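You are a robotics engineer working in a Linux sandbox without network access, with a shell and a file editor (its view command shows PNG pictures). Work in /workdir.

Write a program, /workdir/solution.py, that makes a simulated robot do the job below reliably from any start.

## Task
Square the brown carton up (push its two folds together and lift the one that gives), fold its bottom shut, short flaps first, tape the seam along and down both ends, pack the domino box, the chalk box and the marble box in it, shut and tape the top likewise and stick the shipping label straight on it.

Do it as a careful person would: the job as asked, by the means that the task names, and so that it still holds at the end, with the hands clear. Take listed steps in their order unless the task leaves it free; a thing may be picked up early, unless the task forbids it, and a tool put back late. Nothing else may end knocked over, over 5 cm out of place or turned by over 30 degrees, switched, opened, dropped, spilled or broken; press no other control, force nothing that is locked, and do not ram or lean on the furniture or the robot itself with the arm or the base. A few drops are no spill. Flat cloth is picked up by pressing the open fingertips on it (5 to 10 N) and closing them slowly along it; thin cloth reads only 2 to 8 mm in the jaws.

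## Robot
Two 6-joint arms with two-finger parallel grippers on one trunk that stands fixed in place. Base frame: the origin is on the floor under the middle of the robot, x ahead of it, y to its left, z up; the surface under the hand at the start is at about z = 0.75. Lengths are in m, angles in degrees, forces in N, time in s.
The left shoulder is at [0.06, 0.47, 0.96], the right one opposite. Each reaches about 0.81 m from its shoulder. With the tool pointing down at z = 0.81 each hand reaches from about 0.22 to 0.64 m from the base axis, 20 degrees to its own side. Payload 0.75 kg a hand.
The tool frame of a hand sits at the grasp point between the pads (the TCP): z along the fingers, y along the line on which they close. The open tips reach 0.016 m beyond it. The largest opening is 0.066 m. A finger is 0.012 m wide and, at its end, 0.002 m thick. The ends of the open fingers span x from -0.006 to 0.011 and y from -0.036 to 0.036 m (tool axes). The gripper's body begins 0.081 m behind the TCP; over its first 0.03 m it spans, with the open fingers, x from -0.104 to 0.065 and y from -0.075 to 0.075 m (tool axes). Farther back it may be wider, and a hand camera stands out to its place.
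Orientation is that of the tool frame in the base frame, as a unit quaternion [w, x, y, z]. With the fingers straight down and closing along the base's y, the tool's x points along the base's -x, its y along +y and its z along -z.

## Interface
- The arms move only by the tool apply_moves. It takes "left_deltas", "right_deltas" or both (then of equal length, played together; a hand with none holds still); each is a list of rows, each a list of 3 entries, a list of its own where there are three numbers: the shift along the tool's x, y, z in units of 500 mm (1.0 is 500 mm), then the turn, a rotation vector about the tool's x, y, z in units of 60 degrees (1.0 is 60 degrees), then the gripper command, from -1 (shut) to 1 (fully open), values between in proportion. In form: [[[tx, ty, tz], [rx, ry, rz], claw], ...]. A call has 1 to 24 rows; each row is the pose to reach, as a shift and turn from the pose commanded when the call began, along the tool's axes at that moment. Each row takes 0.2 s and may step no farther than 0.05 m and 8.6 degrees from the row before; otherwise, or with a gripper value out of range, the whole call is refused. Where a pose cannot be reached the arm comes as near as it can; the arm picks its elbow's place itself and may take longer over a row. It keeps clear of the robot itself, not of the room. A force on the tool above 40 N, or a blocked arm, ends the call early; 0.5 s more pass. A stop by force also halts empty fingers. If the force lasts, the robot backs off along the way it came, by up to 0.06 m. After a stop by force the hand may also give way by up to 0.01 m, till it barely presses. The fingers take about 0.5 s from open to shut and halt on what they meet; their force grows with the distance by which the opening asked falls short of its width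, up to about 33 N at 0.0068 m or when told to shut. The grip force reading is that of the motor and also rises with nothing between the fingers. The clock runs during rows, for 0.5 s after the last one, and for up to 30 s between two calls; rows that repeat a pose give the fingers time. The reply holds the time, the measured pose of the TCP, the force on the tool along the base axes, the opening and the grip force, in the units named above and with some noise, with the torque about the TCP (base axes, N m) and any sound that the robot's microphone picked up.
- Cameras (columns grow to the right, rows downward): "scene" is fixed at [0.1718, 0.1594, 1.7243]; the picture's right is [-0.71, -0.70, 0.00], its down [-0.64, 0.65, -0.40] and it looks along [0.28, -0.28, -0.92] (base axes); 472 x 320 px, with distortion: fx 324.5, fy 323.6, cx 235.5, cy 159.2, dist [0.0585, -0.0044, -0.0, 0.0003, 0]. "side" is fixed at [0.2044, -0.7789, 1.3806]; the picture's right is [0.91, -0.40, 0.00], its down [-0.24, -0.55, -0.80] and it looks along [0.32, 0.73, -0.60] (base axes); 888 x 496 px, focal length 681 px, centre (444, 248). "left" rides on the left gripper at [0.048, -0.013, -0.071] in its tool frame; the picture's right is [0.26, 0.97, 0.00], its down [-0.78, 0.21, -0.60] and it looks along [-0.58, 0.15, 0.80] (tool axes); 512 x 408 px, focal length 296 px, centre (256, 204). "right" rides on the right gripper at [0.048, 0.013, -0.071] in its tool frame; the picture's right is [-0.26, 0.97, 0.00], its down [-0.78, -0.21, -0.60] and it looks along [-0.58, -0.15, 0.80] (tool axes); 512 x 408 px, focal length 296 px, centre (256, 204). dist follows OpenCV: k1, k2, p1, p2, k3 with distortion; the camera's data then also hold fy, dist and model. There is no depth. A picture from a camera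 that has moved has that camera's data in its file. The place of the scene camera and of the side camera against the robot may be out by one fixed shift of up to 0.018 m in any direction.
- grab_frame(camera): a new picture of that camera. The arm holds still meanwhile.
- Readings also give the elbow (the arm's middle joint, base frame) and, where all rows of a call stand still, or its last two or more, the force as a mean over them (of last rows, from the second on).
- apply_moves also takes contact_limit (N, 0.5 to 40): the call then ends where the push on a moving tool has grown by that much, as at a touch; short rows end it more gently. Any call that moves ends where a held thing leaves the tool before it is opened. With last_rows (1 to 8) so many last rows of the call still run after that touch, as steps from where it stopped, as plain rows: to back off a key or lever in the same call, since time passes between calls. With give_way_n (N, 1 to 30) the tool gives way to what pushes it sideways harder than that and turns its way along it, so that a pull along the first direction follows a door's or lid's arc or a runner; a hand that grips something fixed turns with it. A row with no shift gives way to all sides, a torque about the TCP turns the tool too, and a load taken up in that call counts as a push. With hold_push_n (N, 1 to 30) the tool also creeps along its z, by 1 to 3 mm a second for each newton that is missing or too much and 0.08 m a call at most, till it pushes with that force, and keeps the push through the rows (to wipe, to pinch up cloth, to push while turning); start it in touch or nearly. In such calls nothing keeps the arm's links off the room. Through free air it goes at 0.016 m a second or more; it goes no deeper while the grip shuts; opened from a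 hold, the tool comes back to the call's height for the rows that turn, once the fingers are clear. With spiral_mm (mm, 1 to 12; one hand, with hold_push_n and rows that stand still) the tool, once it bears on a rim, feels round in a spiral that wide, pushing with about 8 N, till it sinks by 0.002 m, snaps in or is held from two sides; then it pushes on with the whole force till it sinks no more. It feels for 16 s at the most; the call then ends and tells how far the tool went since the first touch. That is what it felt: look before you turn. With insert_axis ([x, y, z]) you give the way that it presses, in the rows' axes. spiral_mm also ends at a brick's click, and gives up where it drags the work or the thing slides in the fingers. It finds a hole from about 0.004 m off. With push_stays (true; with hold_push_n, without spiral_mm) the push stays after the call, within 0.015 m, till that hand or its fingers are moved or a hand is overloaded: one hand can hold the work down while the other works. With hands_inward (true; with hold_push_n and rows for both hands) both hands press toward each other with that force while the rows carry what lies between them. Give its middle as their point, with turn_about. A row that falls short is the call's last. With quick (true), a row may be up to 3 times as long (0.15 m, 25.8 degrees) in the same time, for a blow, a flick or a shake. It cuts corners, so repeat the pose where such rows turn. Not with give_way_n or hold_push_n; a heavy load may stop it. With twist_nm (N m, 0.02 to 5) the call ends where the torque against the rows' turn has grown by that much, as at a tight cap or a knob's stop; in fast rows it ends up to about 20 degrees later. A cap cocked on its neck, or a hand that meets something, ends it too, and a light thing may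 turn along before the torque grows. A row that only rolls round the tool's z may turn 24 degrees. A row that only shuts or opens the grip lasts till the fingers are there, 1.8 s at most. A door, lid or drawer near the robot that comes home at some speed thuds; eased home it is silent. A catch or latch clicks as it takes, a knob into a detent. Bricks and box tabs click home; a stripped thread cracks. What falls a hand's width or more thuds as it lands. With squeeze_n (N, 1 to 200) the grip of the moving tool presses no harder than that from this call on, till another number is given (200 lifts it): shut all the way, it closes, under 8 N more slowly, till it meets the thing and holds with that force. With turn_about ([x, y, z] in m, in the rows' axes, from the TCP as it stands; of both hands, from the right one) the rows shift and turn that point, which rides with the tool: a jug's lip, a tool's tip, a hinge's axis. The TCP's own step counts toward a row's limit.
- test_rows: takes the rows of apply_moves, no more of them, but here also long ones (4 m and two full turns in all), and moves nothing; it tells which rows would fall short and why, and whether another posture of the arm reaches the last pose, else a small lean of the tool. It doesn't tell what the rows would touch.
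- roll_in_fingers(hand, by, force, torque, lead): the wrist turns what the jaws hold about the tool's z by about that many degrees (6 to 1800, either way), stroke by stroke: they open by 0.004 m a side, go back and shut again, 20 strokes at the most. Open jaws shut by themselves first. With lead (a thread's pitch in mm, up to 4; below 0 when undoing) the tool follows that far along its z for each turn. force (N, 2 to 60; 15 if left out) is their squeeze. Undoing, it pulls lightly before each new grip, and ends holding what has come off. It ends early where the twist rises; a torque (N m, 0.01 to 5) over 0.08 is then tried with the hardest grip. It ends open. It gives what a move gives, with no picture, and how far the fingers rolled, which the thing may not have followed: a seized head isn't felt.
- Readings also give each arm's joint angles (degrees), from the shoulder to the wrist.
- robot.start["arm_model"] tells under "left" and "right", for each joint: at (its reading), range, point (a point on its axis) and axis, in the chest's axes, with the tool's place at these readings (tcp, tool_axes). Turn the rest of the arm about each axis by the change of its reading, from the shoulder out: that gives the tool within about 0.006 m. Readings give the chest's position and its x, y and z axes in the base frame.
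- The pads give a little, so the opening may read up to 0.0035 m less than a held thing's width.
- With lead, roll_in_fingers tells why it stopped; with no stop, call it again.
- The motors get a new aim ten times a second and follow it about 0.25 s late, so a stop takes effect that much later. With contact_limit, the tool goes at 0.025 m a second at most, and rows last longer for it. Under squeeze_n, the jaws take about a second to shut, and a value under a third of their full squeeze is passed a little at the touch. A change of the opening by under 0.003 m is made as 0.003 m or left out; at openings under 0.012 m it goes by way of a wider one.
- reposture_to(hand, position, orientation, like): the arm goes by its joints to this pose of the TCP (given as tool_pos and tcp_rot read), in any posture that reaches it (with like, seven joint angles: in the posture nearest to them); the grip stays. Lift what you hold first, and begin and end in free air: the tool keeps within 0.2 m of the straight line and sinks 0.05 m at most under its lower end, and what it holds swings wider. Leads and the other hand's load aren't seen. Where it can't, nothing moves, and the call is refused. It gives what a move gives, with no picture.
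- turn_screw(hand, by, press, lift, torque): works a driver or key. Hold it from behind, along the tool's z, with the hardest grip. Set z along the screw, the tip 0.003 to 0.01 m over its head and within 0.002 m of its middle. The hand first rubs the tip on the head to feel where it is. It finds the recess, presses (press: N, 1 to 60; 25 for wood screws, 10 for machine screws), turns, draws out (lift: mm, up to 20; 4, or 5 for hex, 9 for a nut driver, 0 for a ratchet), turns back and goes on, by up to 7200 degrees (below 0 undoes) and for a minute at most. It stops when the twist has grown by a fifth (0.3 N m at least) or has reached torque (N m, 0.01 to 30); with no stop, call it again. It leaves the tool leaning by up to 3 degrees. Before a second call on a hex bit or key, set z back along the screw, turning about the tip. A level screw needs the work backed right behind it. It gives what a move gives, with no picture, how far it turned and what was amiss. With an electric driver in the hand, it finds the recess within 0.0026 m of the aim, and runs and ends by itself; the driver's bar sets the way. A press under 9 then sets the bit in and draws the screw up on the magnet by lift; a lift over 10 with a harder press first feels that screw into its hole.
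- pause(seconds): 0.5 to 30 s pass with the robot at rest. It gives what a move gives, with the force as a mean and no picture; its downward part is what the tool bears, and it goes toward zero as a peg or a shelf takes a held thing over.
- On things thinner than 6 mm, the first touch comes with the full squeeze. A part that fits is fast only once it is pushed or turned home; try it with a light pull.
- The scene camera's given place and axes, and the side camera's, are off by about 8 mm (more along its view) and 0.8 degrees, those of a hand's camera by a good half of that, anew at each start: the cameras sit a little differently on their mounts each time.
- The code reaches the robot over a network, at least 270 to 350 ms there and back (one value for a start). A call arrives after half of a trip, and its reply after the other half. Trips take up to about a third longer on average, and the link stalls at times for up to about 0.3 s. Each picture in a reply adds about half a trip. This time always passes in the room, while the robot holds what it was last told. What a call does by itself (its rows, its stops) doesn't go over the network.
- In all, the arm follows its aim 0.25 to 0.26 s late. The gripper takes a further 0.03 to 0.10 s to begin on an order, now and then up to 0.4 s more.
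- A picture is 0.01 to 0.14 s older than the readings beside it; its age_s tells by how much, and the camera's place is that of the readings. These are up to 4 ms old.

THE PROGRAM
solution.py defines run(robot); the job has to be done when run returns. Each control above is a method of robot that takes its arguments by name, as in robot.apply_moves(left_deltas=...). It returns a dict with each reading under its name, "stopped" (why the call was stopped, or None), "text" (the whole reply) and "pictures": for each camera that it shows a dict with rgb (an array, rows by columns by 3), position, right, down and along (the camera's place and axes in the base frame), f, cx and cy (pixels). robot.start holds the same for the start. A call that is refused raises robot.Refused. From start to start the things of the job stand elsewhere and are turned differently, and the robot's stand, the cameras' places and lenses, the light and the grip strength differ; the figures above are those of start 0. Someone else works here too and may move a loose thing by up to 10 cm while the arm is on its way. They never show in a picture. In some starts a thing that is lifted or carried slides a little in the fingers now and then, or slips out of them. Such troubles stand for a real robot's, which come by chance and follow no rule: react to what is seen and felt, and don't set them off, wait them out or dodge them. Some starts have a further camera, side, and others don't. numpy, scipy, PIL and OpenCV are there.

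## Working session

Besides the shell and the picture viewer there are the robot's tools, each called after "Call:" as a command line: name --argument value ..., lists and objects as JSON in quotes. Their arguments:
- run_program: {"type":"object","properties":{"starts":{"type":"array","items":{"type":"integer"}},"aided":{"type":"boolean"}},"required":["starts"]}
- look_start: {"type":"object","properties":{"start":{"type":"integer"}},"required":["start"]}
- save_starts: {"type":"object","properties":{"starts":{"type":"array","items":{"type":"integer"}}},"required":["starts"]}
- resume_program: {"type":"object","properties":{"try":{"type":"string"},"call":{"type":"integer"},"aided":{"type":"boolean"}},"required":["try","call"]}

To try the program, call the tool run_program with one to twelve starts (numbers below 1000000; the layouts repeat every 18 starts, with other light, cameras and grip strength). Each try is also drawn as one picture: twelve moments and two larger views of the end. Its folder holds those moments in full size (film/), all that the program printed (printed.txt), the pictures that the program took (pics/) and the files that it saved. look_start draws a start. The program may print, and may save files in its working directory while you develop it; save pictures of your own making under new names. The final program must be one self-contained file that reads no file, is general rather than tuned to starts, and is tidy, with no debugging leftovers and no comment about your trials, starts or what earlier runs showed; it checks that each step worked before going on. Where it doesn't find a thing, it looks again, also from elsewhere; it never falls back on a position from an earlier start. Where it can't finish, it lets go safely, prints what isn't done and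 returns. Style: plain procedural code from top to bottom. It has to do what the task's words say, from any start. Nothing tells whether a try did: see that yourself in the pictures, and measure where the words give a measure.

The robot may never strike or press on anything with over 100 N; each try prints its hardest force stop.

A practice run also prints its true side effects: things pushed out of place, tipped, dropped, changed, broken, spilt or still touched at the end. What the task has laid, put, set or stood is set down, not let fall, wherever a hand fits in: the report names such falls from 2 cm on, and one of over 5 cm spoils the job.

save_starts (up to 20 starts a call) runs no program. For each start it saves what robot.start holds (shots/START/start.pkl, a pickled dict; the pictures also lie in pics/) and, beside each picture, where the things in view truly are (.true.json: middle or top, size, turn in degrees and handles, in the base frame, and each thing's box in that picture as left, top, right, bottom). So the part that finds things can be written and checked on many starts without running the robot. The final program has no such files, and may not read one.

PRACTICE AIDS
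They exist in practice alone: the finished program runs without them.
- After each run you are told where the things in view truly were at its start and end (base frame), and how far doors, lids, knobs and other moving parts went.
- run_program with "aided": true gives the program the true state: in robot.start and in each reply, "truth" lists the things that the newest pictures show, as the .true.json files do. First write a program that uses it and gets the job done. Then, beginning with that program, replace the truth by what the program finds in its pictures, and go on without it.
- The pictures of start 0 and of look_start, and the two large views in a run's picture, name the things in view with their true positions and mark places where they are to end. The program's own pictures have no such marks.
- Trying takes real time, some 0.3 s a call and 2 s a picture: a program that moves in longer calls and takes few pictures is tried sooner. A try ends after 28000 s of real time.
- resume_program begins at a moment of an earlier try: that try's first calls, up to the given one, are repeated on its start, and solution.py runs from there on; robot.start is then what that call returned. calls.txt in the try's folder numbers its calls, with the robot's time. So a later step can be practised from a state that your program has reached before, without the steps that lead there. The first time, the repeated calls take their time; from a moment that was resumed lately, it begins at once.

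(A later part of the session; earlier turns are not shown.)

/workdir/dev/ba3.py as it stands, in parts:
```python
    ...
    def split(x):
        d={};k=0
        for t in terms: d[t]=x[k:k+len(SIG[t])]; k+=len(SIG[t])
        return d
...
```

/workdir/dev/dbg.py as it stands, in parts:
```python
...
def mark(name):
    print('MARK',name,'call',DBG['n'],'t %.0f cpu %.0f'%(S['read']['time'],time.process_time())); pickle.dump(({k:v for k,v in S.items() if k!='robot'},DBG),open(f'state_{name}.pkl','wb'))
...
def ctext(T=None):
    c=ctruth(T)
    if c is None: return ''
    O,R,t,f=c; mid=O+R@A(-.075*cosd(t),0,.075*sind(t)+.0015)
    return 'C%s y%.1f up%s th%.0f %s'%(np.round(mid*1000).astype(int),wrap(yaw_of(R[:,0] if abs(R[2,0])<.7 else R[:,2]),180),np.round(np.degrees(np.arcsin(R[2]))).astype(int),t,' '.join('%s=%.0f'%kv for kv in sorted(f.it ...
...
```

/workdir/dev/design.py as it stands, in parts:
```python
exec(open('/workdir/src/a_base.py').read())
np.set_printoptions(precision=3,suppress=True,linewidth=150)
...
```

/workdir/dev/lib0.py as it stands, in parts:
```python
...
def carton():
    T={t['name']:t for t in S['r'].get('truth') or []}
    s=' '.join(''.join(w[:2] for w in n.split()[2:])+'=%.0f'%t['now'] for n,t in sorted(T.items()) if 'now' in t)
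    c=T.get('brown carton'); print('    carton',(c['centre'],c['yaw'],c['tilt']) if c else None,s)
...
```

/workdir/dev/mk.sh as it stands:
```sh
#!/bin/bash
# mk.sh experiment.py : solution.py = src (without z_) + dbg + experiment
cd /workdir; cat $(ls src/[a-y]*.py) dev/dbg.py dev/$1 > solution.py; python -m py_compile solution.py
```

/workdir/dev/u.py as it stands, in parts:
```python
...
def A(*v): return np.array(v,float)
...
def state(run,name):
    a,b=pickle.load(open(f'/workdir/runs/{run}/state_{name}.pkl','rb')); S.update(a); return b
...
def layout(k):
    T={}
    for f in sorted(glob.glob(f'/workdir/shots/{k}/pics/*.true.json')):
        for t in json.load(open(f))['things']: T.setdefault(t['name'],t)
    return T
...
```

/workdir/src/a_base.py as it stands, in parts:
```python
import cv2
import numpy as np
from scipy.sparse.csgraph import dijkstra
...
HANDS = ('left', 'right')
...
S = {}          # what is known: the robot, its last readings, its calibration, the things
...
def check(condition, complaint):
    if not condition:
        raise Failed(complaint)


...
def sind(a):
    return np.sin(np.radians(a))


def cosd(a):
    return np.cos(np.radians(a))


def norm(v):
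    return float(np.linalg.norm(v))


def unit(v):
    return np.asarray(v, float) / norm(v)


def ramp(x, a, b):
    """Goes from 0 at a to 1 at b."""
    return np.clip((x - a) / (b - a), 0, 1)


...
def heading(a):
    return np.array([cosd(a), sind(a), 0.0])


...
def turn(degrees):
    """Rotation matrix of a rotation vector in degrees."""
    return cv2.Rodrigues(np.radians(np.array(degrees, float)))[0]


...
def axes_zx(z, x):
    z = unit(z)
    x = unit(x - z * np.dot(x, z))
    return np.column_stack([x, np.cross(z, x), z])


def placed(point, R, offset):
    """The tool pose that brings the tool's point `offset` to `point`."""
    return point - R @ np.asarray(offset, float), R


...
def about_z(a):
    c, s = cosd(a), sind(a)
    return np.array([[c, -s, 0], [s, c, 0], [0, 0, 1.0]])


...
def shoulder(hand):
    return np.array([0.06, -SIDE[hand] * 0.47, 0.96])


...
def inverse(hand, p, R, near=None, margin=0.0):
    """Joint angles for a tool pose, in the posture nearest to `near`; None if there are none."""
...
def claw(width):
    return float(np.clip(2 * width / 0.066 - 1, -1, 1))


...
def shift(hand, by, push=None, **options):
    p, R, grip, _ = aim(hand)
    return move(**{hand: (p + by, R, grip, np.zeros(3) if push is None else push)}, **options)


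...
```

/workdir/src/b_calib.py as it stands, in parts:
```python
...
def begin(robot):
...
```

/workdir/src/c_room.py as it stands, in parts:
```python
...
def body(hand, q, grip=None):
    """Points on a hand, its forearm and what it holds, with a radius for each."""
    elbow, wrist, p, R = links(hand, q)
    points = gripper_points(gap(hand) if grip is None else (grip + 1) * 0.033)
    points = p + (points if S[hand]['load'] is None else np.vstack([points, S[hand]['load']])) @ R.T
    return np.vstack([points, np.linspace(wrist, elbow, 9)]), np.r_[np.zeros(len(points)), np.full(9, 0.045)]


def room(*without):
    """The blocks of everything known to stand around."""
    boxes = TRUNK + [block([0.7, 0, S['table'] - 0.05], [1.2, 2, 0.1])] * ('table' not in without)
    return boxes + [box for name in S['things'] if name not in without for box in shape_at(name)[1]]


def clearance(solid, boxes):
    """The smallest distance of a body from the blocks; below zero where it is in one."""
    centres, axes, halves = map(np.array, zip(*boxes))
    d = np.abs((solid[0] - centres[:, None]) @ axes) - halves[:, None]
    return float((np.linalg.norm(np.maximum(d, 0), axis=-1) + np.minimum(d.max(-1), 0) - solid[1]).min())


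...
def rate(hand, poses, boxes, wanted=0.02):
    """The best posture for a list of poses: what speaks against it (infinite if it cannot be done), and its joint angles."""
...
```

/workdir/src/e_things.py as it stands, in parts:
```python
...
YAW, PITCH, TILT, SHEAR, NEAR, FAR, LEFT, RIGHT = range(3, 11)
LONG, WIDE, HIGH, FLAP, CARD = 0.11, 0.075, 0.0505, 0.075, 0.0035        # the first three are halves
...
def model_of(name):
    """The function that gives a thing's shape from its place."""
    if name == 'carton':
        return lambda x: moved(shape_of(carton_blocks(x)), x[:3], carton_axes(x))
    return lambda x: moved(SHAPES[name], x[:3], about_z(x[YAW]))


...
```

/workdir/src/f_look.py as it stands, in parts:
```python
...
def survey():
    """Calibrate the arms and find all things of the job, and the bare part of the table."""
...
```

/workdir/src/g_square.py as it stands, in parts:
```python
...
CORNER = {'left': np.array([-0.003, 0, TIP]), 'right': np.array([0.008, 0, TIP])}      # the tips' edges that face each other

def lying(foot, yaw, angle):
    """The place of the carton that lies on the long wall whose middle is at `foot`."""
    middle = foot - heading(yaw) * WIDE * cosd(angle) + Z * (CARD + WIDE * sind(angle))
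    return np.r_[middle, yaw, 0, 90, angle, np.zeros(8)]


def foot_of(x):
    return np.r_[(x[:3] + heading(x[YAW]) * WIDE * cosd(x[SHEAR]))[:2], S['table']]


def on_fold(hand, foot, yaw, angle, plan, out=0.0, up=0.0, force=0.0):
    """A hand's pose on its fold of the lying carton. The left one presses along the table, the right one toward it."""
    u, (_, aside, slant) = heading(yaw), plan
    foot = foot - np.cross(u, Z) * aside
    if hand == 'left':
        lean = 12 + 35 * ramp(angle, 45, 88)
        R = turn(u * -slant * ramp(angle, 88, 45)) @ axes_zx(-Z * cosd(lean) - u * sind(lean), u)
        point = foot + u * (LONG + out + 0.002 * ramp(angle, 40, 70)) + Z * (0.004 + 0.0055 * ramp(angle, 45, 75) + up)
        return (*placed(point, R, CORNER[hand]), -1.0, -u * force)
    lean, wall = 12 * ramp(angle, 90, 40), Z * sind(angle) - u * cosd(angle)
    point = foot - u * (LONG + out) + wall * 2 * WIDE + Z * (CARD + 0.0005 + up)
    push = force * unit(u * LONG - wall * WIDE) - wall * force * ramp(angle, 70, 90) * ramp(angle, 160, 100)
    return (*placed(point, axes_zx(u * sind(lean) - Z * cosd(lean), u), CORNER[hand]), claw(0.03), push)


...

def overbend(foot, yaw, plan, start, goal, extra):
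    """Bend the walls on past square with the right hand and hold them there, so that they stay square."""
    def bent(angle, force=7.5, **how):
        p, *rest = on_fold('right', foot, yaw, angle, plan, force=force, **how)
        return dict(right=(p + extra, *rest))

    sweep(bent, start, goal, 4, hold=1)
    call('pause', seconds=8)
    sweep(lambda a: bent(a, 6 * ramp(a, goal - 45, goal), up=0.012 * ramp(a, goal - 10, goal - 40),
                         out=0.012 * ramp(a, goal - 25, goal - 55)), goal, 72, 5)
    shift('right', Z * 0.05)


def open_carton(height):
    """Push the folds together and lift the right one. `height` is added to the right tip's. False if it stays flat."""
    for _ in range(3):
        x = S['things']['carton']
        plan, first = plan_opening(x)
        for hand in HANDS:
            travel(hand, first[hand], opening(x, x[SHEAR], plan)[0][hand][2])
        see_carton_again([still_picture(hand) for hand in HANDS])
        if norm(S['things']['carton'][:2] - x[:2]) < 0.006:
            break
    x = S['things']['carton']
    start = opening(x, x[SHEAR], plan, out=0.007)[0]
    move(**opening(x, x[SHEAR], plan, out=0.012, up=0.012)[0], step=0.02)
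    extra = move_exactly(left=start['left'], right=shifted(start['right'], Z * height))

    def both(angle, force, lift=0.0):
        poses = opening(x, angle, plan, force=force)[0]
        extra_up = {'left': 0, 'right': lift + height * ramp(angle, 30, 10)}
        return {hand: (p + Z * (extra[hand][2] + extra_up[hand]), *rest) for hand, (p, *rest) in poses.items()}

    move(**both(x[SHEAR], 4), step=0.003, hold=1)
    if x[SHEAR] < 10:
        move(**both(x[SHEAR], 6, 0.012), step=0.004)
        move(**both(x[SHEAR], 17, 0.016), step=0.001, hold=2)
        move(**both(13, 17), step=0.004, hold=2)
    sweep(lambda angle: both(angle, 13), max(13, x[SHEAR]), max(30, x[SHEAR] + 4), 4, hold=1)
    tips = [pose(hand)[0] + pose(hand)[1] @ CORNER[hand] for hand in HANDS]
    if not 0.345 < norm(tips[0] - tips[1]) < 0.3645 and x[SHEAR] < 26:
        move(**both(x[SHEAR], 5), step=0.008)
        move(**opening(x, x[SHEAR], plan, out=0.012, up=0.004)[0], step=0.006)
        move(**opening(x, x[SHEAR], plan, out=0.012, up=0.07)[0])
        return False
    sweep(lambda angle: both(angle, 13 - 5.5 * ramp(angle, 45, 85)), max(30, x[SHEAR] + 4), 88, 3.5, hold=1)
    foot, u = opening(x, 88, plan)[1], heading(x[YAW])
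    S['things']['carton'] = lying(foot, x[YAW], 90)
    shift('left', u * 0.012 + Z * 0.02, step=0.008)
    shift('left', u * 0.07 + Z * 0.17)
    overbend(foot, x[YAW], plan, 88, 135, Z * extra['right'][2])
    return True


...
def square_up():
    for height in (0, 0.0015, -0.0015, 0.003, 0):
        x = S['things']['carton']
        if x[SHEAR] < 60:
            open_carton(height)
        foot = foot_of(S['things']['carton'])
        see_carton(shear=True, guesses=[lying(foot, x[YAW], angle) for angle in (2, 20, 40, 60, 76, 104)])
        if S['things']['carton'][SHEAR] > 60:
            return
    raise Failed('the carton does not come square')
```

```bash
cd /workdir && cat > /tmp/p.py <<'E'
exec(open('/workdir/dev/u.py').read())
for a in open('/workdir/dev/all.txt').read().split():
    r,m=a.split(':'); S.clear(); state(r,m)
    x=S['things']['carton']; f=foot_of(x); u=heading(x[YAW]); Af=f+u*LONG; Cf=f-u*(LONG+.15)
    print(r,'table %.4f'%S['table'],'c',np.round(x[:2],3),'yaw %.0f'%x[YAW],'A',np.round(Af[:2],3),'C',np.round(Cf[:2],3),'dA %.3f'%norm((Af-shoulder('left'))[:2]),{n[:3]:np.round(v[[0,1,3]],2).tolist() for n,v in S['things'].items() if n!='carton'})
E
python /tmp/p.py; ls shots; sed -n 1,60p dev/e14.py | cut -c1-260; sed -n 1,60p dev/e15.py | cut -c1-260
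```

```text
009_start0 table 0.7507 c [ 0.398 -0.182] yaw 59 A [ 0.493 -0.023] C [ 0.303 -0.34 ] dA 0.656 {'dom': [0.32, 0.15, 82.3], 'cha': [0.41, 0.11, 89.24], 'mar': [0.42, 0.22, 2.82], 'lab': [0.54, 0.13, 355.17], 'gun': [0.44, -0.52, 369.37], 'sta': [0.65, -0.28, 1.06]}
009_start1 table 0.7486 c [ 0.363 -0.087] yaw 90 A [0.363 0.098] C [ 0.363 -0.272] dA 0.480 {'dom': [0.28, 0.24, 81.28], 'cha': [0.36, 0.21, 88.57], 'mar': [0.38, 0.32, 2.98], 'lab': [0.49, 0.22, 354.62], 'gun': [0.39, -0.38, 9.63], 'sta': [0.59, -0.16, 0.04]}
060_start2 table 0.7543 c [ 0.424 -0.204] yaw 75 A [ 0.472 -0.026] C [ 0.376 -0.383] dA 0.645 {'dom': [0.32, 0.13, 85.74], 'cha': [0.41, 0.1, 92.82], 'mar': [0.42, 0.21, 6.37], 'lab': [0.54, 0.12, -1.42], 'gun': [0.46, -0.52, 10.21], 'sta': [0.67, -0.21, 3.73]}
060_start3 table 0.7516 c [ 0.422 -0.138] yaw 81 A [0.451 0.045] C [ 0.394 -0.321] dA 0.577 {'dom': [0.4, 0.17, 92.51], 'cha': [0.49, 0.16, 99.53], 'mar': [0.49, 0.27, 13.3], 'lab': [0.61, 0.19, 5.67], 'gun': [0.5, -0.45, 9.05], 'sta': [0.69, -0.22, -0.98]}
060_start4 table 0.7538 c [ 0.428 -0.198] yaw 59 A [ 0.523 -0.04 ] C [ 0.332 -0.357] dA 0.689 {'dom': [0.41, 0.13, 94.59], 'cha': [0.5, 0.12, 101.66], 'mar': [0.49, 0.23, 15.08], 'lab': [0.62, 0.16, 7.28], 'gun': [0.51, -0.53, 11.83], 'sta': [0.71, -0.22, -0.65]}
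060_start5 table 0.7524 c [ 0.525 -0.236] yaw 121 A [ 0.432 -0.077] C [ 0.619 -0.396] dA 0.661 {'dom': [0.42, 0.07, 93.65], 'cha': [0.52, 0.06, 100.71], 'mar': [0.51, 0.17, 13.85], 'lab': [0.64, 0.1, 6.71], 'gun': [0.56, -0.64, 369.02], 'sta': [0.75, -0.32, 5.28]}
060_start6 table 0.7520 c [ 0.45  -0.132] yaw 95 A [0.434 0.052] C [ 0.466 -0.316] dA 0.561 {'dom': [0.58, 0.38, 103.6], 'cha': [0.49, 0.38, 111.08], 'mar': [0.51, 0.27, 24.35], 'lab': [0.37, 0.32, 196.83], 'gun': [0.46, -0.43, 14.58], 'sta': [0.66, -0.1, 1.77]}
009_start7 table 0.7517 c [ 0.469 -0.149] yaw 90 A [0.469 0.036] C [ 0.47  -0.334] dA 0.596 {'dom': [0.35, 0.16, 87.28], 'cha': [0.44, 0.13, 94.29], 'mar': [0.44, 0.24, 8.44], 'lab': [0.56, 0.16, 0.16], 'gun': [0.5, -0.46, 9.79], 'sta': [0.69, -0.15, 0.89]}
060_start8 table 0.7508 c [ 0.463 -0.112] yaw 73 A [0.516 0.065] C [ 0.41 -0.29] dA 0.610 {'dom': [0.37, 0.24, 88.12], 'cha': [0.46, 0.22, 94.88], 'mar': [0.46, 0.33, 8.81], 'lab': [0.58, 0.25, 1.08], 'gun': [0.5, -0.43, 8.47], 'sta': [0.71, -0.12, 4.61]}
0
1
10
11
12
13
14
15
16
17
2
3
4
5
6
7
8
9
ramp=lambda t,a,b: float(np.clip((t-a)/(b-a),0,1))
EDGE={'left':A(-0.003,0,TIP),'right':A(0.008,0,TIP)}
def run(robot):
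    resume(robot,'013_start1','down'); DBG['quiet']=True
    O=A(0.362,-0.008,0.75); u=Y; g=claw(0.03)
    def tip(h,du,z,lean):
        R=axes_zx(-Z*cosd(lean)+SIDE[h]*u*sind(lean),u); return (*placed(O+u*du+Z*z,R,EDGE[h]),g)
    edges=lambda: np.array([pose(h)[0]+pose(h)[1]@EDGE[h]-O for h in HANDS])
    span=lambda: norm(edges()[0]-edges()[1])
    move(left=(aim('left')[0]+Z*0.05,aim('left')[1]),right=(aim('right')[0]+Z*0.05,aim('right')[1]))
    swing(left=tip('left',0.124,0.05,12),right=tip('right',-0.272,0.05,12))
    move(left=tip('left',0.124,0.012,12),right=tip('right',-0.272,0.012,12))
    move(left=tip('left',0.124,-0.004,12),right=tip('right',-0.272,-0.005,12),step=0.006,hold=1)
    z0=edges()[:,2]-0.0023; print('floor',z0); z0[1]-=0.006; want=A(0.0038,0.0092); z=z0+want
    for k in range(2):
        move(left=tip('left',0.12-0.003*k,z[0],12),right=tip('right',-0.269+0.003*k,z[1],12),step=0.004,hold=1); e=edges()[:,2]-z0-want; z=z-0.7*e; print(e)
    dz=z-want
    move(left=tip('left',0.108,z[0],12),right=tip('right',-0.258,z[1],12),step=0.004,hold=1); print(edges()[:,2]-z0); show('touch')
    move(left=tip('left',0.108,z[0],12),right=tip('right',-0.255,z[1]+0.012,12),step=0.004,hold=1); print(span()); show('lift'); carton()
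    move(left=tip('left',0.106,z[0]+0.001,12),right=tip('right',-0.245,z[1]+0.016,12),step=0.004,hold=2); print(span()); show('squeeze'); carton()
    move(left=tip('left',0.106,z[0]+0.001,12),right=tip('right',-0.245,z[1]+0.034,12),step=0.004,hold=2); print(span()); show('up'); carton()
    if ctruth()[2]<3: return
    def both(t):
        s=0.15*(1-cosd(min(t,82)))
        L=tip('left',0.11-s-0.003+0.004*ramp(t,40,70),dz[0]+0.003+0.005*ramp(t,45,65),12+35*ramp(t,45,88))
        return L,tip('right',-0.11-s-0.15*cosd(t)+0.009-0.005*ramp(t,70,110),z0[1]+0.0045+0.15*sind(t)-0.005*ramp(t,50,85),12-12*ramp(t,40,90))
    for a0,a1,d in((17,47,5),(50,70,4),(73,88,3)):
        P=[both(t) for t in range(a0,a1+1,d)]; follow(left=[p[0] for p in P],right=[p[1] for p in P]); show(a1); carton()
    mark('a88'); picture('right')
    p,R=aim('left'); move(left=(p+u*0.03+Z*0.01,R),step=0.01); carton(); move(left=(p+u*0.12+Z*0.2,R)); show('free','r'); carton()
    for a0,a1 in((92,112),(116,132)):
        follow(right=[both(t)[1] for t in range(a0,a1+1,4)]); show(a1,'r'); carton()
    side(); mark('a132')
    follow(right=[(both(t)[1][0]+Z*0.02*ramp(-t,-132,-105),both(t)[1][1]) for t in range(128,100,-4)]); show('back','r'); carton()
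    shift('right',Z*0.05); carton(); call('pause',seconds=10); carton(); side(); mark('square')
ramp=lambda t,a,b: float(np.clip((t-a)/(b-a),0,1))
EDGE={'left':A(-0.003,0,TIP),'right':A(0.008,0,TIP)}
def run(robot):
    resume(robot,'025_start1','a132'); DBG['quiet']=True
    O=A(0.362,-0.008,0.75); u=Y; g=claw(0.03); s=0.107
    def tip(t,dz=0,du=0):
        R=axes_zx(-Z,u); return (*placed(O+u*(-0.11-s-0.15*cosd(t)+0.002+du)+Z*(-0.0036+0.0035+0.15*sind(t)+0.001+dz),R,EDGE['right']),g)
    def back(t0):
        follow(right=[tip(t,0.012*ramp(-t,-t0,-t0+30),-0.012*ramp(-t,-t0+20,-t0+50)) for t in range(t0,68,-5)],hold=3); carton('rest')
    def bend(t1,wait):
        t=int(ctruth()[2]); move(right=tip(t,0.004,-0.008),step=0.01); move(right=tip(t,0.0,-0.002),step=0.005)
        follow(right=[tip(x,-0.004*ramp(x,t,t+15)) for x in np.linspace(t,t1,14)],hold=1); carton('bent'); show('','r')
        if wait: call('pause',seconds=wait)
    call('pause',seconds=8); carton('held'); back(132)
    bend(140,0); back(140)
    bend(140,8); back(140)
    bend(148,0); back(148)
    shift('right',Z*0.05); call('pause',seconds=20); carton(); side(); mark('square')
```

View /workdir/v/a.png

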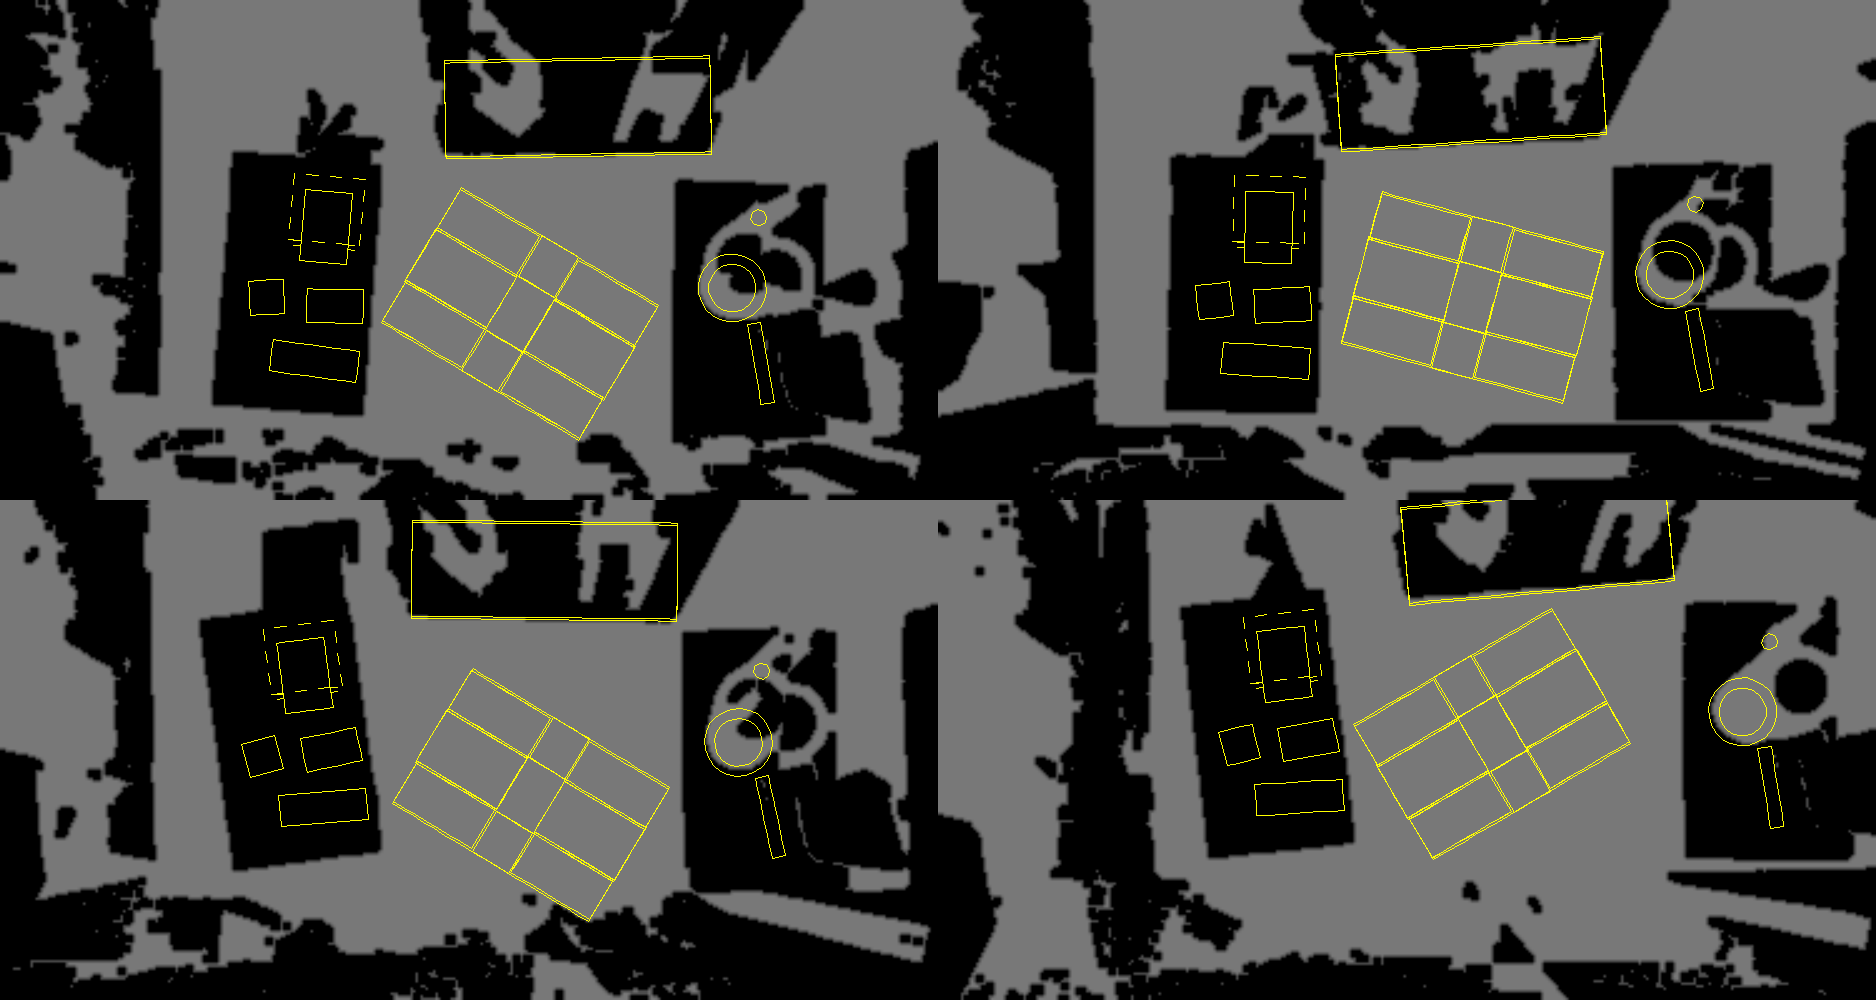

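```bash
cd /workdir && cat > /tmp/p.py <<'E'
exec(open('/workdir/dev/u.py').read())
for k in range(18):
    T=layout(k); c=T.get('brown carton'); st=[t for n,t in T.items() if 'sheet' in n or 'stand' in n]
    if c is None: print(k,list(T)); continue
    yaw=c['yaw']+180; u=heading(yaw); Af=np.array(c['centre'])+u*.185
    print(k,np.round(c['centre'][:2],2),'yaw %.0f'%yaw,'dA %.3f'%norm((Af-shoulder('left'))[:2]),[(n[:9],np.round(t['centre'][:2],2).tolist(),round(t['yaw'])) for n,t in T.items() if 'carton' not in n and 'centre' in t and any(w in n for w in('feeder','gun','sheet','domino'))][:5])
E
python /tmp/p.py
```

```text
0 [ 0.44 -0.11] yaw 60 dA 0.630 [('domino bo', [0.32, 0.15], -97), ('label fee', [0.56, 0.14], -94)]
1 ['domino box', 'brown carton inside', 'chalk box', 'marble box', 'shipping label', 'brown carton left wall', 'brown carton front bottom flap', 'brown carton left bottom flap', 'brown carton back wall', 'brown carton front top flap', 'brown carton left top flap', 'brown carton back bottom flap', 'brown carton back top flap', 'black packing board', 'brown carton right wall', 'brown carton right bottom flap']
2 [ 0.44 -0.13] yaw 75 dA 0.600 [('domino bo', [0.32, 0.13], -94), ('label fee', [0.56, 0.12], -91)]
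3 ['domino box', 'brown carton inside', 'chalk box', 'marble box', 'shipping label', 'brown carton back bottom flap', 'brown carton front bottom flap', 'black packing board', 'brown carton left bottom flap', 'brown carton back wall', 'brown carton right bottom flap', 'brown carton left wall', 'brown carton right wall', 'label feeder', 'brown carton back top flap', 'brown carton front top flap']
4 [ 0.46 -0.14] yaw 58 dA 0.673 [('domino bo', [0.4, 0.13], -86), ('label fee', [0.64, 0.16], -83)]
5 [ 0.49 -0.17] yaw 120 dA 0.590 [('domino bo', [0.43, 0.07], -87)]
6 [ 0.44 -0.06] yaw 94 dA 0.506 [('domino bo', [0.58, 0.37], 103), ('label fee', [0.35, 0.3], 106)]
7 [ 0.47 -0.08] yaw 90 dA 0.546 [('domino bo', [0.35, 0.16], -93), ('label fee', [0.59, 0.16], -90)]
8 ['domino box', 'brown carton inside', 'chalk box', 'marble box', 'shipping label', 'brown carton back bottom flap', 'brown carton front bottom flap', 'brown carton right bottom flap', 'brown carton left bottom flap', 'brown carton back wall', 'brown carton right wall', 'brown carton left wall', 'black packing board', 'brown carton back top flap', 'brown carton front top flap', 'brown carton right top flap']
9 [ 0.42 -0.11] yaw 74 dA 0.572 [('domino bo', [0.25, 0.16], -93), ('label fee', [0.49, 0.16], -90)]
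10 [ 0.45 -0.08] yaw 72 dA 0.582 [('domino bo', [0.37, 0.18], -87), ('label fee', [0.61, 0.2], -84)]
11 [ 0.41 -0.14] yaw 99 dA 0.536 [('domino bo', [0.38, 0.09], -93), ('label fee', [0.62, 0.09], -90)]
12 [ 0.42 -0.09] yaw 92 dA 0.520 [('domino bo', [0.38, 0.13], -85)]
13 [ 0.4  -0.15] yaw 105 dA 0.526 [('domino bo', [0.32, 0.08], -92), ('label fee', [0.56, 0.09], -89)]
14 [ 0.36 -0.14] yaw 96 dA 0.509 [('domino bo', [0.32, 0.13], -87)]
15 [ 0.41 -0.02] yaw 75 dA 0.505 [('domino bo', [0.3, 0.22], -93)]
16 [ 0.35 -0.09] yaw 86 dA 0.483 [('domino bo', [0.34, 0.16], -93), ('label fee', [0.58, 0.16], -90)]
17 [ 0.34 -0.2 ] yaw 97 dA 0.546 [('domino bo', [0.25, 0.07], -89), ('label fee', [0.49, 0.08], -86)]
```

```bash
cd /workdir && python - <<'E'
s=open('src/g_square.py').read()
a=s.index('def on_fold'); b=s.index('def overbend')
new='''def on_fold(hand, foot, yaw, angle, grasp, out=0.0, up=0.0, force=0.0):
    """A hand's pose on its fold of the lying carton. The left one presses along the table, the right one toward it."""
    u, (aside, lean, slant) = heading(yaw), grasp
    foot = foot - np.cross(u, Z) * aside
    if hand == 'left':
        lean += (47 - lean) * ramp(angle, 45, 88)
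        R = turn(u * -slant * ramp(angle, 88, 45)) @ axes_zx(-Z * cosd(lean) - u * sind(lean), u)
        point = foot + u * (LONG + out + 0.002 * ramp(angle, 40, 70)) + Z * (0.004 + 0.0055 * ramp(angle, 45, 75) + up)
        return (*placed(point, R, CORNER[hand]), -1.0, -u * force)
    lean, wall = 12 * ramp(angle, 90, 40), Z * sind(angle) - u * cosd(angle)
    point = foot - u * (LONG + out) + wall * 2 * WIDE + Z * (CARD + 0.0005 + up)
    push = force * unit(u * LONG - wall * WIDE) - wall * force * ramp(angle, 70, 90) * ramp(angle, 160, 100)
    return (*placed(point, axes_zx(u * sind(lean) - Z * cosd(lean), u), CORNER[hand]), claw(0.03), push)


def opening(x, angle, plan, **how):
    """Both hands' poses while the carton opens and is steered to the plan's goal, where it lies across the table."""
    goal, grasp = plan
    part = ramp(cosd(angle), cosd(max(x[SHEAR], 22)), cosd(84))
    yaw = x[YAW] + part * (90 - x[YAW])
    fold = (1 - part) * (foot_of(x) + heading(x[YAW]) * LONG) + part * (goal + Y * LONG)
    return {hand: on_fold(hand, fold - heading(yaw) * LONG, yaw, angle, grasp, **how) for hand in HANDS}


def plan_opening(x):
    """Where to take the carton and how to set the left hand on it; and the arms' first joint angles."""
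    boxes, best = room('carton', 'table'), (np.inf, None, None)
    grasps = [(aside, lean, slant) for slant in (0, 12, 24, 36) for lean in (12, 20, 28) for aside in (0, 0.025, -0.025)]
    goals = [np.array([work_spot()[0] + far, (x[1] + work_spot()[1]) / 2 + aside, S['table']])
             for far in (0.01, -0.02) for aside in (0, 0.025, -0.025, 0.05, -0.05)]
    for goal in goals:
        bent = model_of('carton')(lying(goal, 90, 135))[0].mean(1)
        crowded = 6 * ramp(clearance((bent, 0), boxes), 0.03, -0.01) ** 2 + 8 * norm(goal - goals[0])
        for grasp in grasps:
            price, plan = crowded + 16 * abs(grasp[0]) + (grasp[1] - 12) / 30 + grasp[2] / 50, (goal, grasp)
            if price < best[0]:
                poses = [opening(x, x[SHEAR], plan, out=0.012, up=up) for up in (0.07, 0)]
                poses += [opening(x, angle, plan) for angle in (45, 60, 70, 80, 88)]
                rated = {'left': rate('left', [both['left'] for both in poses], boxes, 0.012),
                         'right': rate('right', [both['right'] for both in poses + [opening(x, 135, plan)]], boxes, 0.012)}
                best = min(best, (price + rated['left'][0] + rated['right'][0], plan, rated), key=lambda entry: entry[0])
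    check(best[1], 'the hands cannot get at the folds of the carton')
    return best[1], {hand: way[0] for hand, (_, way) in best[2].items()}


'''
s=s[:a]+new+s[b:]
s=s.replace("def overbend(foot, yaw, plan, start, goal, extra):","def overbend(foot, yaw, grasp, start, goal, extra):").replace("on_fold('right', foot, yaw, angle, plan, force=force","on_fold('right', foot, yaw, angle, grasp, force=force")
s=s.replace("plan)[0][hand][2])","plan)[hand][2])").replace("out=0.007)[0]","out=0.007)").replace("up=0.012)[0], step","up=0.012), step").replace("force=force)[0]","force=force)").replace("up=0.004)[0], step","up=0.004), step").replace("up=0.07)[0])","up=0.07))")
s=s.replace("""    foot, u = opening(x, 88, plan)[1], heading(x[YAW])
    S['things']['carton'] = lying(foot, x[YAW], 90)
    shift('left', u * 0.012 + Z * 0.02, step=0.008)
    shift('left', u * 0.07 + Z * 0.17)
    overbend(foot, x[YAW], plan, 88, 135, Z * extra['right'][2])""","""    S['things']['carton'] = lying(plan[0], 90, 90)
    shift('left', Y * 0.012 + Z * 0.02, step=0.008)
    shift('left', Y * 0.07 + Z * 0.17)
    overbend(plan[0], 90, plan[1], 88, 135, Z * extra['right'][2])""")
s=s.replace("lying(foot, x[YAW], angle) for angle in (2,","lying(foot_of(x), x[YAW], angle) for angle in (2,").replace("""        x = S['things']['carton']
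        if x[SHEAR] < 60:
            open_carton(height)
        foot = foot_of(S['things']['carton'])
""","""        open_carton(height)
        x = S['things']['carton']
""")
s=s.replace('''def lying(foot''','''def work_spot():
    """Where the carton is worked on: clear of the robot's base, and on the table in front of the stand."""
    return np.array([max(0.405, S['things']['stand'][0] - 0.31), -0.16, S['table']])


def lying(foot''')
open('src/g_square.py','w').write(s)
E
cat > dev/e44.py <<'E'
_plan=plan_opening
def plan_opening(x):
    t0=time.process_time(); r=_plan(x); print('plan',r[0],'cpu %.1f'%(time.process_time()-t0)); return r
def stages():
    square_up()
def run(robot):
    begin(robot); survey(); mark('survey')
    stages(); print(S['things']['carton'][:7],ctext()); mark('square')
E
python dev/dry.py e44.py $(cat dev/all.txt) 2>&1 | cut -c1-250
```

```text
009_start0
    FAILED [('square_up', 134), ('open_carton', 85), ('plan_opening', 3), ('plan_opening', 64), ('check', 18)] the hands cannot get at the folds of the carton
009_start1
plan (array([ 0.415 , -0.1235,  0.7486]), (0.025, 12, 0)) cpu 2.6
    square_up:134>open_carton:94 r:gun=7 [[49, 33, 103, 14, 36, -52], [26, 19, 130, 23, 28, 96]]
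    square_up:134>open_carton:101 r:gun=10 [[49, 34, 102, 13, 36, -51], [28, 20, 129, 23, 28, 97]]
    ok, robot time 44 cpu 3
060_start2
plan (array([ 0.415 , -0.2071,  0.7543]), (0, 12, 24)) cpu 0.9
    square_up:134>open_carton:93 l:label=10 [[50, 52, 65, -6, 37, -54], [5, 15, 132, 22, 31, 91]]
    square_up:134>open_carton:94 l:label=12 [[51, 54, 64, -6, 36, -53], [6, 17, 131, 24, 29, 90]]
    ok, robot time 44 cpu 1
060_start3
plan (array([ 0.415 , -0.149 ,  0.7516]), (0, 12, 0)) cpu 0.1
    square_up:134>open_carton:113 l:domino box=9 [[44, 51, 80, 71, 34, -103], [29, 14, 99, 0, 67, 119]]
    square_up:134>open_carton:115 l:domino box=6 [[43, 47, 84, 70, 34, -102]]
    ok, robot time 44 cpu 1
060_start4
plan (array([ 0.415 , -0.2042,  0.7538]), (0.025, 12, 24)) cpu 2.2
    square_up:134>open_carton:94  q5=17 [[46, 59, 52, 9, 43, -83], [19, 10, 146, 27, 17, 114]]
    square_up:134>open_carton:101  q5=17 [[46, 60, 51, 8, 43, -82], [20, 10, 145, 26, 17, 116]]
    ok, robot time 45 cpu 3
060_start5
plan (array([ 0.4211, -0.248 ,  0.7524]), (0.025, 20, 12)) cpu 1.6
    square_up:134>open_carton:106  lim=6 [[62, 64, 42, -14, 54, 4], [2, 45, 63, 11, 78, 61]]
    square_up:134>open_carton:113 l:domino box=9 lim=5 [[53, 62, 56, 53, 33, -75], [16, 4, 112, 1, 64, 106]]
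    square_up:134>open_carton:115 l:domino box=5 [[52, 58, 61, 54, 34, -77]]
    ok, robot time 45 cpu 2
060_start6
plan (array([ 0.415, -0.146,  0.752]), (0, 12, 0)) cpu 0.1
    ok, robot time 43 cpu 1
009_start7
plan (array([ 0.415 , -0.1795,  0.7517]), (0, 12, 12)) cpu 1.1
    ok, robot time 44 cpu 2
060_start8
plan (array([ 0.415 , -0.1361,  0.7508]), (0, 12, 12)) cpu 0.2
    ok, robot time 44 cpu 1
```

```bash
cd /workdir && cat > /tmp/p.py <<'E'
exec(open('/workdir/dev/u.py').read())
state('009_start0','survey'); x=S['things']['carton']; boxes=room('carton','table')
goal=A(.415,-.19,S['table'])
for grasp in [(0,12,24),(.025,12,12),(.025,12,24),(0,12,12)]:
  plan=goal,grasp; print(grasp)
  poses = [opening(x, x[SHEAR], plan, out=0.012, up=up) for up in (0.07, 0)]+[opening(x, angle, plan) for angle in (45, 60, 70, 80, 88,135)]
  for h in HANDS:
    out=[]
    for P in poses:
        q=inverse(h,*P[h][:2]); out.append(None if q is None else (np.round(q).astype(int).tolist(),round(1000*clearance(body(h,q,P[h][2]),boxes))))
    print(h,out)
E
python /tmp/p.py
```

```text
(0, 12, 24)
left [([46, 51, 56, 8, 47, -82], 44), ([46, 57, 58, 9, 39, -84], -3), ([51, 57, 58, 0, 38, -64], 28), ([49, 57, 58, 18, 40, -71], 18), ([48, 56, 61, 31, 38, -74], 20), ([48, 55, 67, 48, 34, -81], 20), ([48, 56, 70, 64, 33, -92], 20), ([48, 56, 70, 64, 33, -92], 20)]
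right [([19, -7, 145, 14, 33, 129], 77), ([19, 9, 148, 30, 15, 111], 29), ([18, -2, 131, 12, 44, 122], 137), ([18, 2, 120, 7, 54, 118], 147), ([19, 5, 113, 5, 59, 115], 157), ([21, 8, 107, 2, 63, 112], 169), ([24, 11, 104, 0, 65, 113], 183), ([37, 24, 93, 0, 64, 127], 203)]
(0.025, 12, 12)
left [([45, 54, 47, 10, 65, -80], 54), ([45, 60, 49, 10, 57, -82], -4), ([50, 59, 51, 6, 54, -67], 29), ([49, 57, 58, 21, 48, -70], 19), ([49, 55, 64, 34, 41, -73], 20), ([50, 53, 72, 51, 33, -82], 21), ([50, 53, 76, 69, 31, -96], 20), ([50, 53, 76, 69, 31, -96], 20)]
right [([25, -9, 148, 13, 32, 135], 59), ([25, 8, 151, 32, 13, 115], 12), ([21, -5, 135, 11, 43, 126], 119), ([20, -2, 125, 7, 53, 121], 158), ([21, 1, 118, 5, 58, 117], 164), ([22, 5, 113, 2, 62, 114], 174), ([25, 7, 109, 0, 64, 115], 187), ([39, 21, 98, 0, 61, 129], 184)]
(0.025, 12, 24)
left [([46, 45, 67, 8, 42, -82], 43), ([46, 52, 68, 10, 34, -84], -2), ([52, 52, 68, -2, 33, -62], 20), ([50, 53, 67, 19, 35, -71], 14), ([50, 53, 69, 33, 34, -76], 17), ([50, 52, 73, 51, 30, -84], 21), ([50, 53, 76, 69, 31, -96], 20), ([50, 53, 76, 69, 31, -96], 20)]
right [([25, -9, 148, 13, 32, 135], 59), ([25, 8, 151, 32, 13, 115], 12), ([21, -5, 135, 11, 43, 126], 119), ([20, -2, 125, 7, 53, 121], 158), ([21, 1, 118, 5, 58, 117], 164), ([22, 5, 113, 2, 62, 114], 174), ([25, 7, 109, 0, 64, 115], 187), ([39, 21, 98, 0, 61, 129], 184)]
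(0, 12, 12)
left [([45, 65, 25, 9, 75, -79], 54), ([45, 69, 31, 10, 66, -80], -2), ([49, 67, 35, 6, 62, -67], 29), ([48, 62, 46, 20, 53, -69], 23), ([47, 59, 55, 32, 45, -72], 22), ([48, 56, 65, 47, 36, -79], 21), ([48, 56, 70, 64, 33, -92], 20), ([48, 56, 70, 64, 33, -92], 20)]
right [([19, -7, 145, 14, 33, 129], 77), ([19, 9, 148, 30, 15, 111], 29), ([18, -2, 131, 12, 44, 122], 137), ([18, 2, 120, 7, 54, 118], 147), ([19, 5, 113, 5, 59, 115], 157), ([21, 8, 107, 2, 63, 112], 169), ([24, 11, 104, 0, 65, 113], 183), ([37, 24, 93, 0, 64, 127], 203)]
```

```bash
cd /workdir && python - <<'E'
s=open('src/g_square.py').read()
s=s.replace("u, (aside, lean, slant) = heading(yaw), grasp","u, (aside, lean, slant, spin) = heading(yaw), grasp")
s=s.replace("""        R = turn(u * -slant * ramp(angle, 88, 45)) @ axes_zx(-Z * cosd(lean) - u * sind(lean), u)
""","""        R = turn(u * -slant * ramp(angle, 88, 45)) @ axes_zx(-Z * cosd(lean) - u * sind(lean), u) @ about_z(spin * ramp(angle, 70, 35))
""")
s=s.replace("""    grasps = [(aside, lean, slant) for slant in (0, 12, 24, 36) for lean in (12, 20, 28) for aside in (0, 0.025, -0.025)]
""","""    grasps = list(product((0, 0.025, -0.025), (12, 22), (0, 12, 24, 36), (0, 30, -30)))
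""")
s=s.replace("""crowded + 16 * abs(grasp[0]) + (grasp[1] - 12) / 30 + grasp[2] / 50,""","""crowded + np.abs(grasp) @ [16, 0.03, 0.02, 0.015],""")
open('src/g_square.py','w').write(s)
s=open('src/a_base.py').read()
s=s.replace("import cv2\n","from itertools import product\n\nimport cv2\n",1)
open('src/a_base.py','w').write(s)
E
python dev/dry.py e44.py $(cat dev/all.txt) 2>&1 | cut -c1-250
```

```text
009_start0
plan (array([ 0.415 , -0.1958,  0.7507]), (0, 12, 36, -30)) cpu 4.7
    square_up:134>open_carton:93 l:label=3 [[47, 51, 73, 8, 19, -55], [19, 6, 148, 25, 18, 117]]
    square_up:134>open_carton:94 l:chalk box=8 l:label=0 q5=15 [[47, 52, 73, 7, 18, -54], [20, 10, 147, 29, 15, 113]]
    square_up:134>open_carton:101 l:chalk box=5 l:label=7 q5=15 [[48, 53, 72, 5, 18, -51], [21, 10, 146, 28, 16, 116]]
    square_up:134>open_carton:103 l:chalk box=5 l:label=8 q5=16 [[48, 53, 72, 5, 18, -51], [21, 7, 146, 24, 18, 120]]
    square_up:134>open_carton:104 l:chalk box=5 l:label=8 [[48, 53, 72, 5, 18, -51], [21, 6, 146, 23, 19, 121]]
    square_up:134>open_carton:105 l:chalk box=5 l:label=8 [[48, 53, 72, 5, 18, -51], [22, 4, 145, 19, 22, 126]]
    square_up:134>open_carton:106 l:chalk box=-1 l:label=8 [[49, 53, 72, -2, 18, -41], [21, -2, 140, 14, 34, 128]]
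    square_up:134>open_carton:113 l:chalk box=1 [[48, 57, 68, 63, 33, -90], [23, 10, 104, 0, 65, 113]]
    ok, robot time 45 cpu 5
009_start1
plan (array([ 0.415 , -0.1235,  0.7486]), (0.025, 12, 0, 0)) cpu 4.9
    square_up:134>open_carton:94 r:gun=7 [[49, 33, 103, 14, 36, -52], [26, 19, 130, 23, 28, 96]]
    square_up:134>open_carton:101 r:gun=10 [[49, 34, 102, 13, 36, -51], [28, 20, 129, 23, 28, 97]]
    ok, robot time 44 cpu 5
060_start2
plan (array([ 0.415 , -0.2071,  0.7543]), (0, 12, 24, 0)) cpu 1.4
    square_up:134>open_carton:93 l:label=10 [[50, 52, 65, -6, 37, -54], [5, 15, 132, 22, 31, 91]]
    square_up:134>open_carton:94 l:label=12 [[51, 54, 64, -6, 36, -53], [6, 17, 131, 24, 29, 90]]
    ok, robot time 44 cpu 2
060_start3
plan (array([ 0.415 , -0.149 ,  0.7516]), (0, 12, 0, 0)) cpu 0.1
    square_up:134>open_carton:113 l:domino box=9 [[44, 51, 80, 71, 34, -103], [29, 14, 99, 0, 67, 119]]
    square_up:134>open_carton:115 l:domino box=6 [[43, 47, 84, 70, 34, -102]]
    ok, robot time 44 cpu 1
060_start4
plan (array([ 0.415 , -0.2042,  0.7538]), (0.025, 12, 24, 0)) cpu 4.3
    square_up:134>open_carton:94  q5=17 [[46, 59, 52, 9, 43, -83], [19, 10, 146, 27, 17, 114]]
    square_up:134>open_carton:101  q5=17 [[46, 60, 51, 8, 43, -82], [20, 10, 145, 26, 17, 116]]
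    ok, robot time 45 cpu 5
060_start5
plan (array([ 0.4211, -0.248 ,  0.7524]), (0.025, 22, 12, 0)) cpu 2.9
    square_up:134>open_carton:113 l:domino box=8 [[53, 62, 56, 53, 33, -75], [16, 4, 112, 1, 64, 106]]
    square_up:134>open_carton:115 l:domino box=5 [[52, 58, 61, 54, 34, -77]]
    ok, robot time 45 cpu 3
060_start6
plan (array([ 0.415, -0.146,  0.752]), (0, 12, 0, 0)) cpu 0.1
    ok, robot time 43 cpu 1
009_start7
plan (array([ 0.415 , -0.1795,  0.7517]), (0, 12, 12, 0)) cpu 1.7
    ok, robot time 44 cpu 2
060_start8
plan (array([ 0.415 , -0.1361,  0.7508]), (0, 12, 12, 0)) cpu 0.2
    ok, robot time 44 cpu 1
```

```bash
cd /workdir && python - <<'E'
s=open('src/g_square.py').read()
s=s.replace("part = ramp(cosd(angle), cosd(max(x[SHEAR], 22)), cosd(84))","part = ramp(angle, max(x[SHEAR], 20), 78)")
s=s.replace("(12, 22), (0, 12, 24, 36), (0, 30, -30)))","(4, 12, 22), (0, 12, 24, 36), (0, 30, -30, 60, -60)))")
s=s.replace("crowded + np.abs(grasp) @ [16, 0.03, 0.02, 0.015],","crowded + np.abs(np.subtract(grasp, [0, 12, 0, 0])) @ [16, 0.03, 0.02, 0.012],")
s=s.replace("for angle in (45, 60, 70, 80, 88)]","for angle in (30, 45, 60, 74, 88)]")
open('src/g_square.py','w').write(s)
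E
python dev/dry.py e44.py 009_start0:survey 060_start5:survey 060_start4:survey 2>&1 | cut -c1-250
```

```text
009_start0
plan (array([ 0.385 , -0.1958,  0.7507]), (0, 4, 24, -60)) cpu 9.3
    square_up:134>open_carton:94  q5=15 [[49, 58, 55, -5, 43, -9], [20, 10, 147, 29, 15, 113]]
    square_up:134>open_carton:101  q5=15 [[50, 59, 54, -6, 44, -9], [21, 10, 146, 28, 16, 116]]
    square_up:134>open_carton:103  q5=16 [[50, 59, 54, -6, 44, -9], [21, 7, 146, 24, 18, 120]]
    ok, robot time 45 cpu 10
060_start5
plan (array([ 0.4211, -0.248 ,  0.7524]), (0.025, 22, 12, 0)) cpu 6.2
    square_up:134>open_carton:113 l:domino box=10 lim=6 [[53, 62, 56, 53, 33, -75], [16, 4, 112, 1, 64, 106]]
    square_up:134>open_carton:115 l:domino box=5 [[52, 58, 61, 54, 34, -77]]
    ok, robot time 45 cpu 7
060_start4
plan (array([ 0.385 , -0.2042,  0.7538]), (0, 4, 36, 0)) cpu 9.8
    ok, robot time 45 cpu 10
```

```bash
cd /workdir && bash dev/mk.sh e44.py
```

```text
(no output)
```

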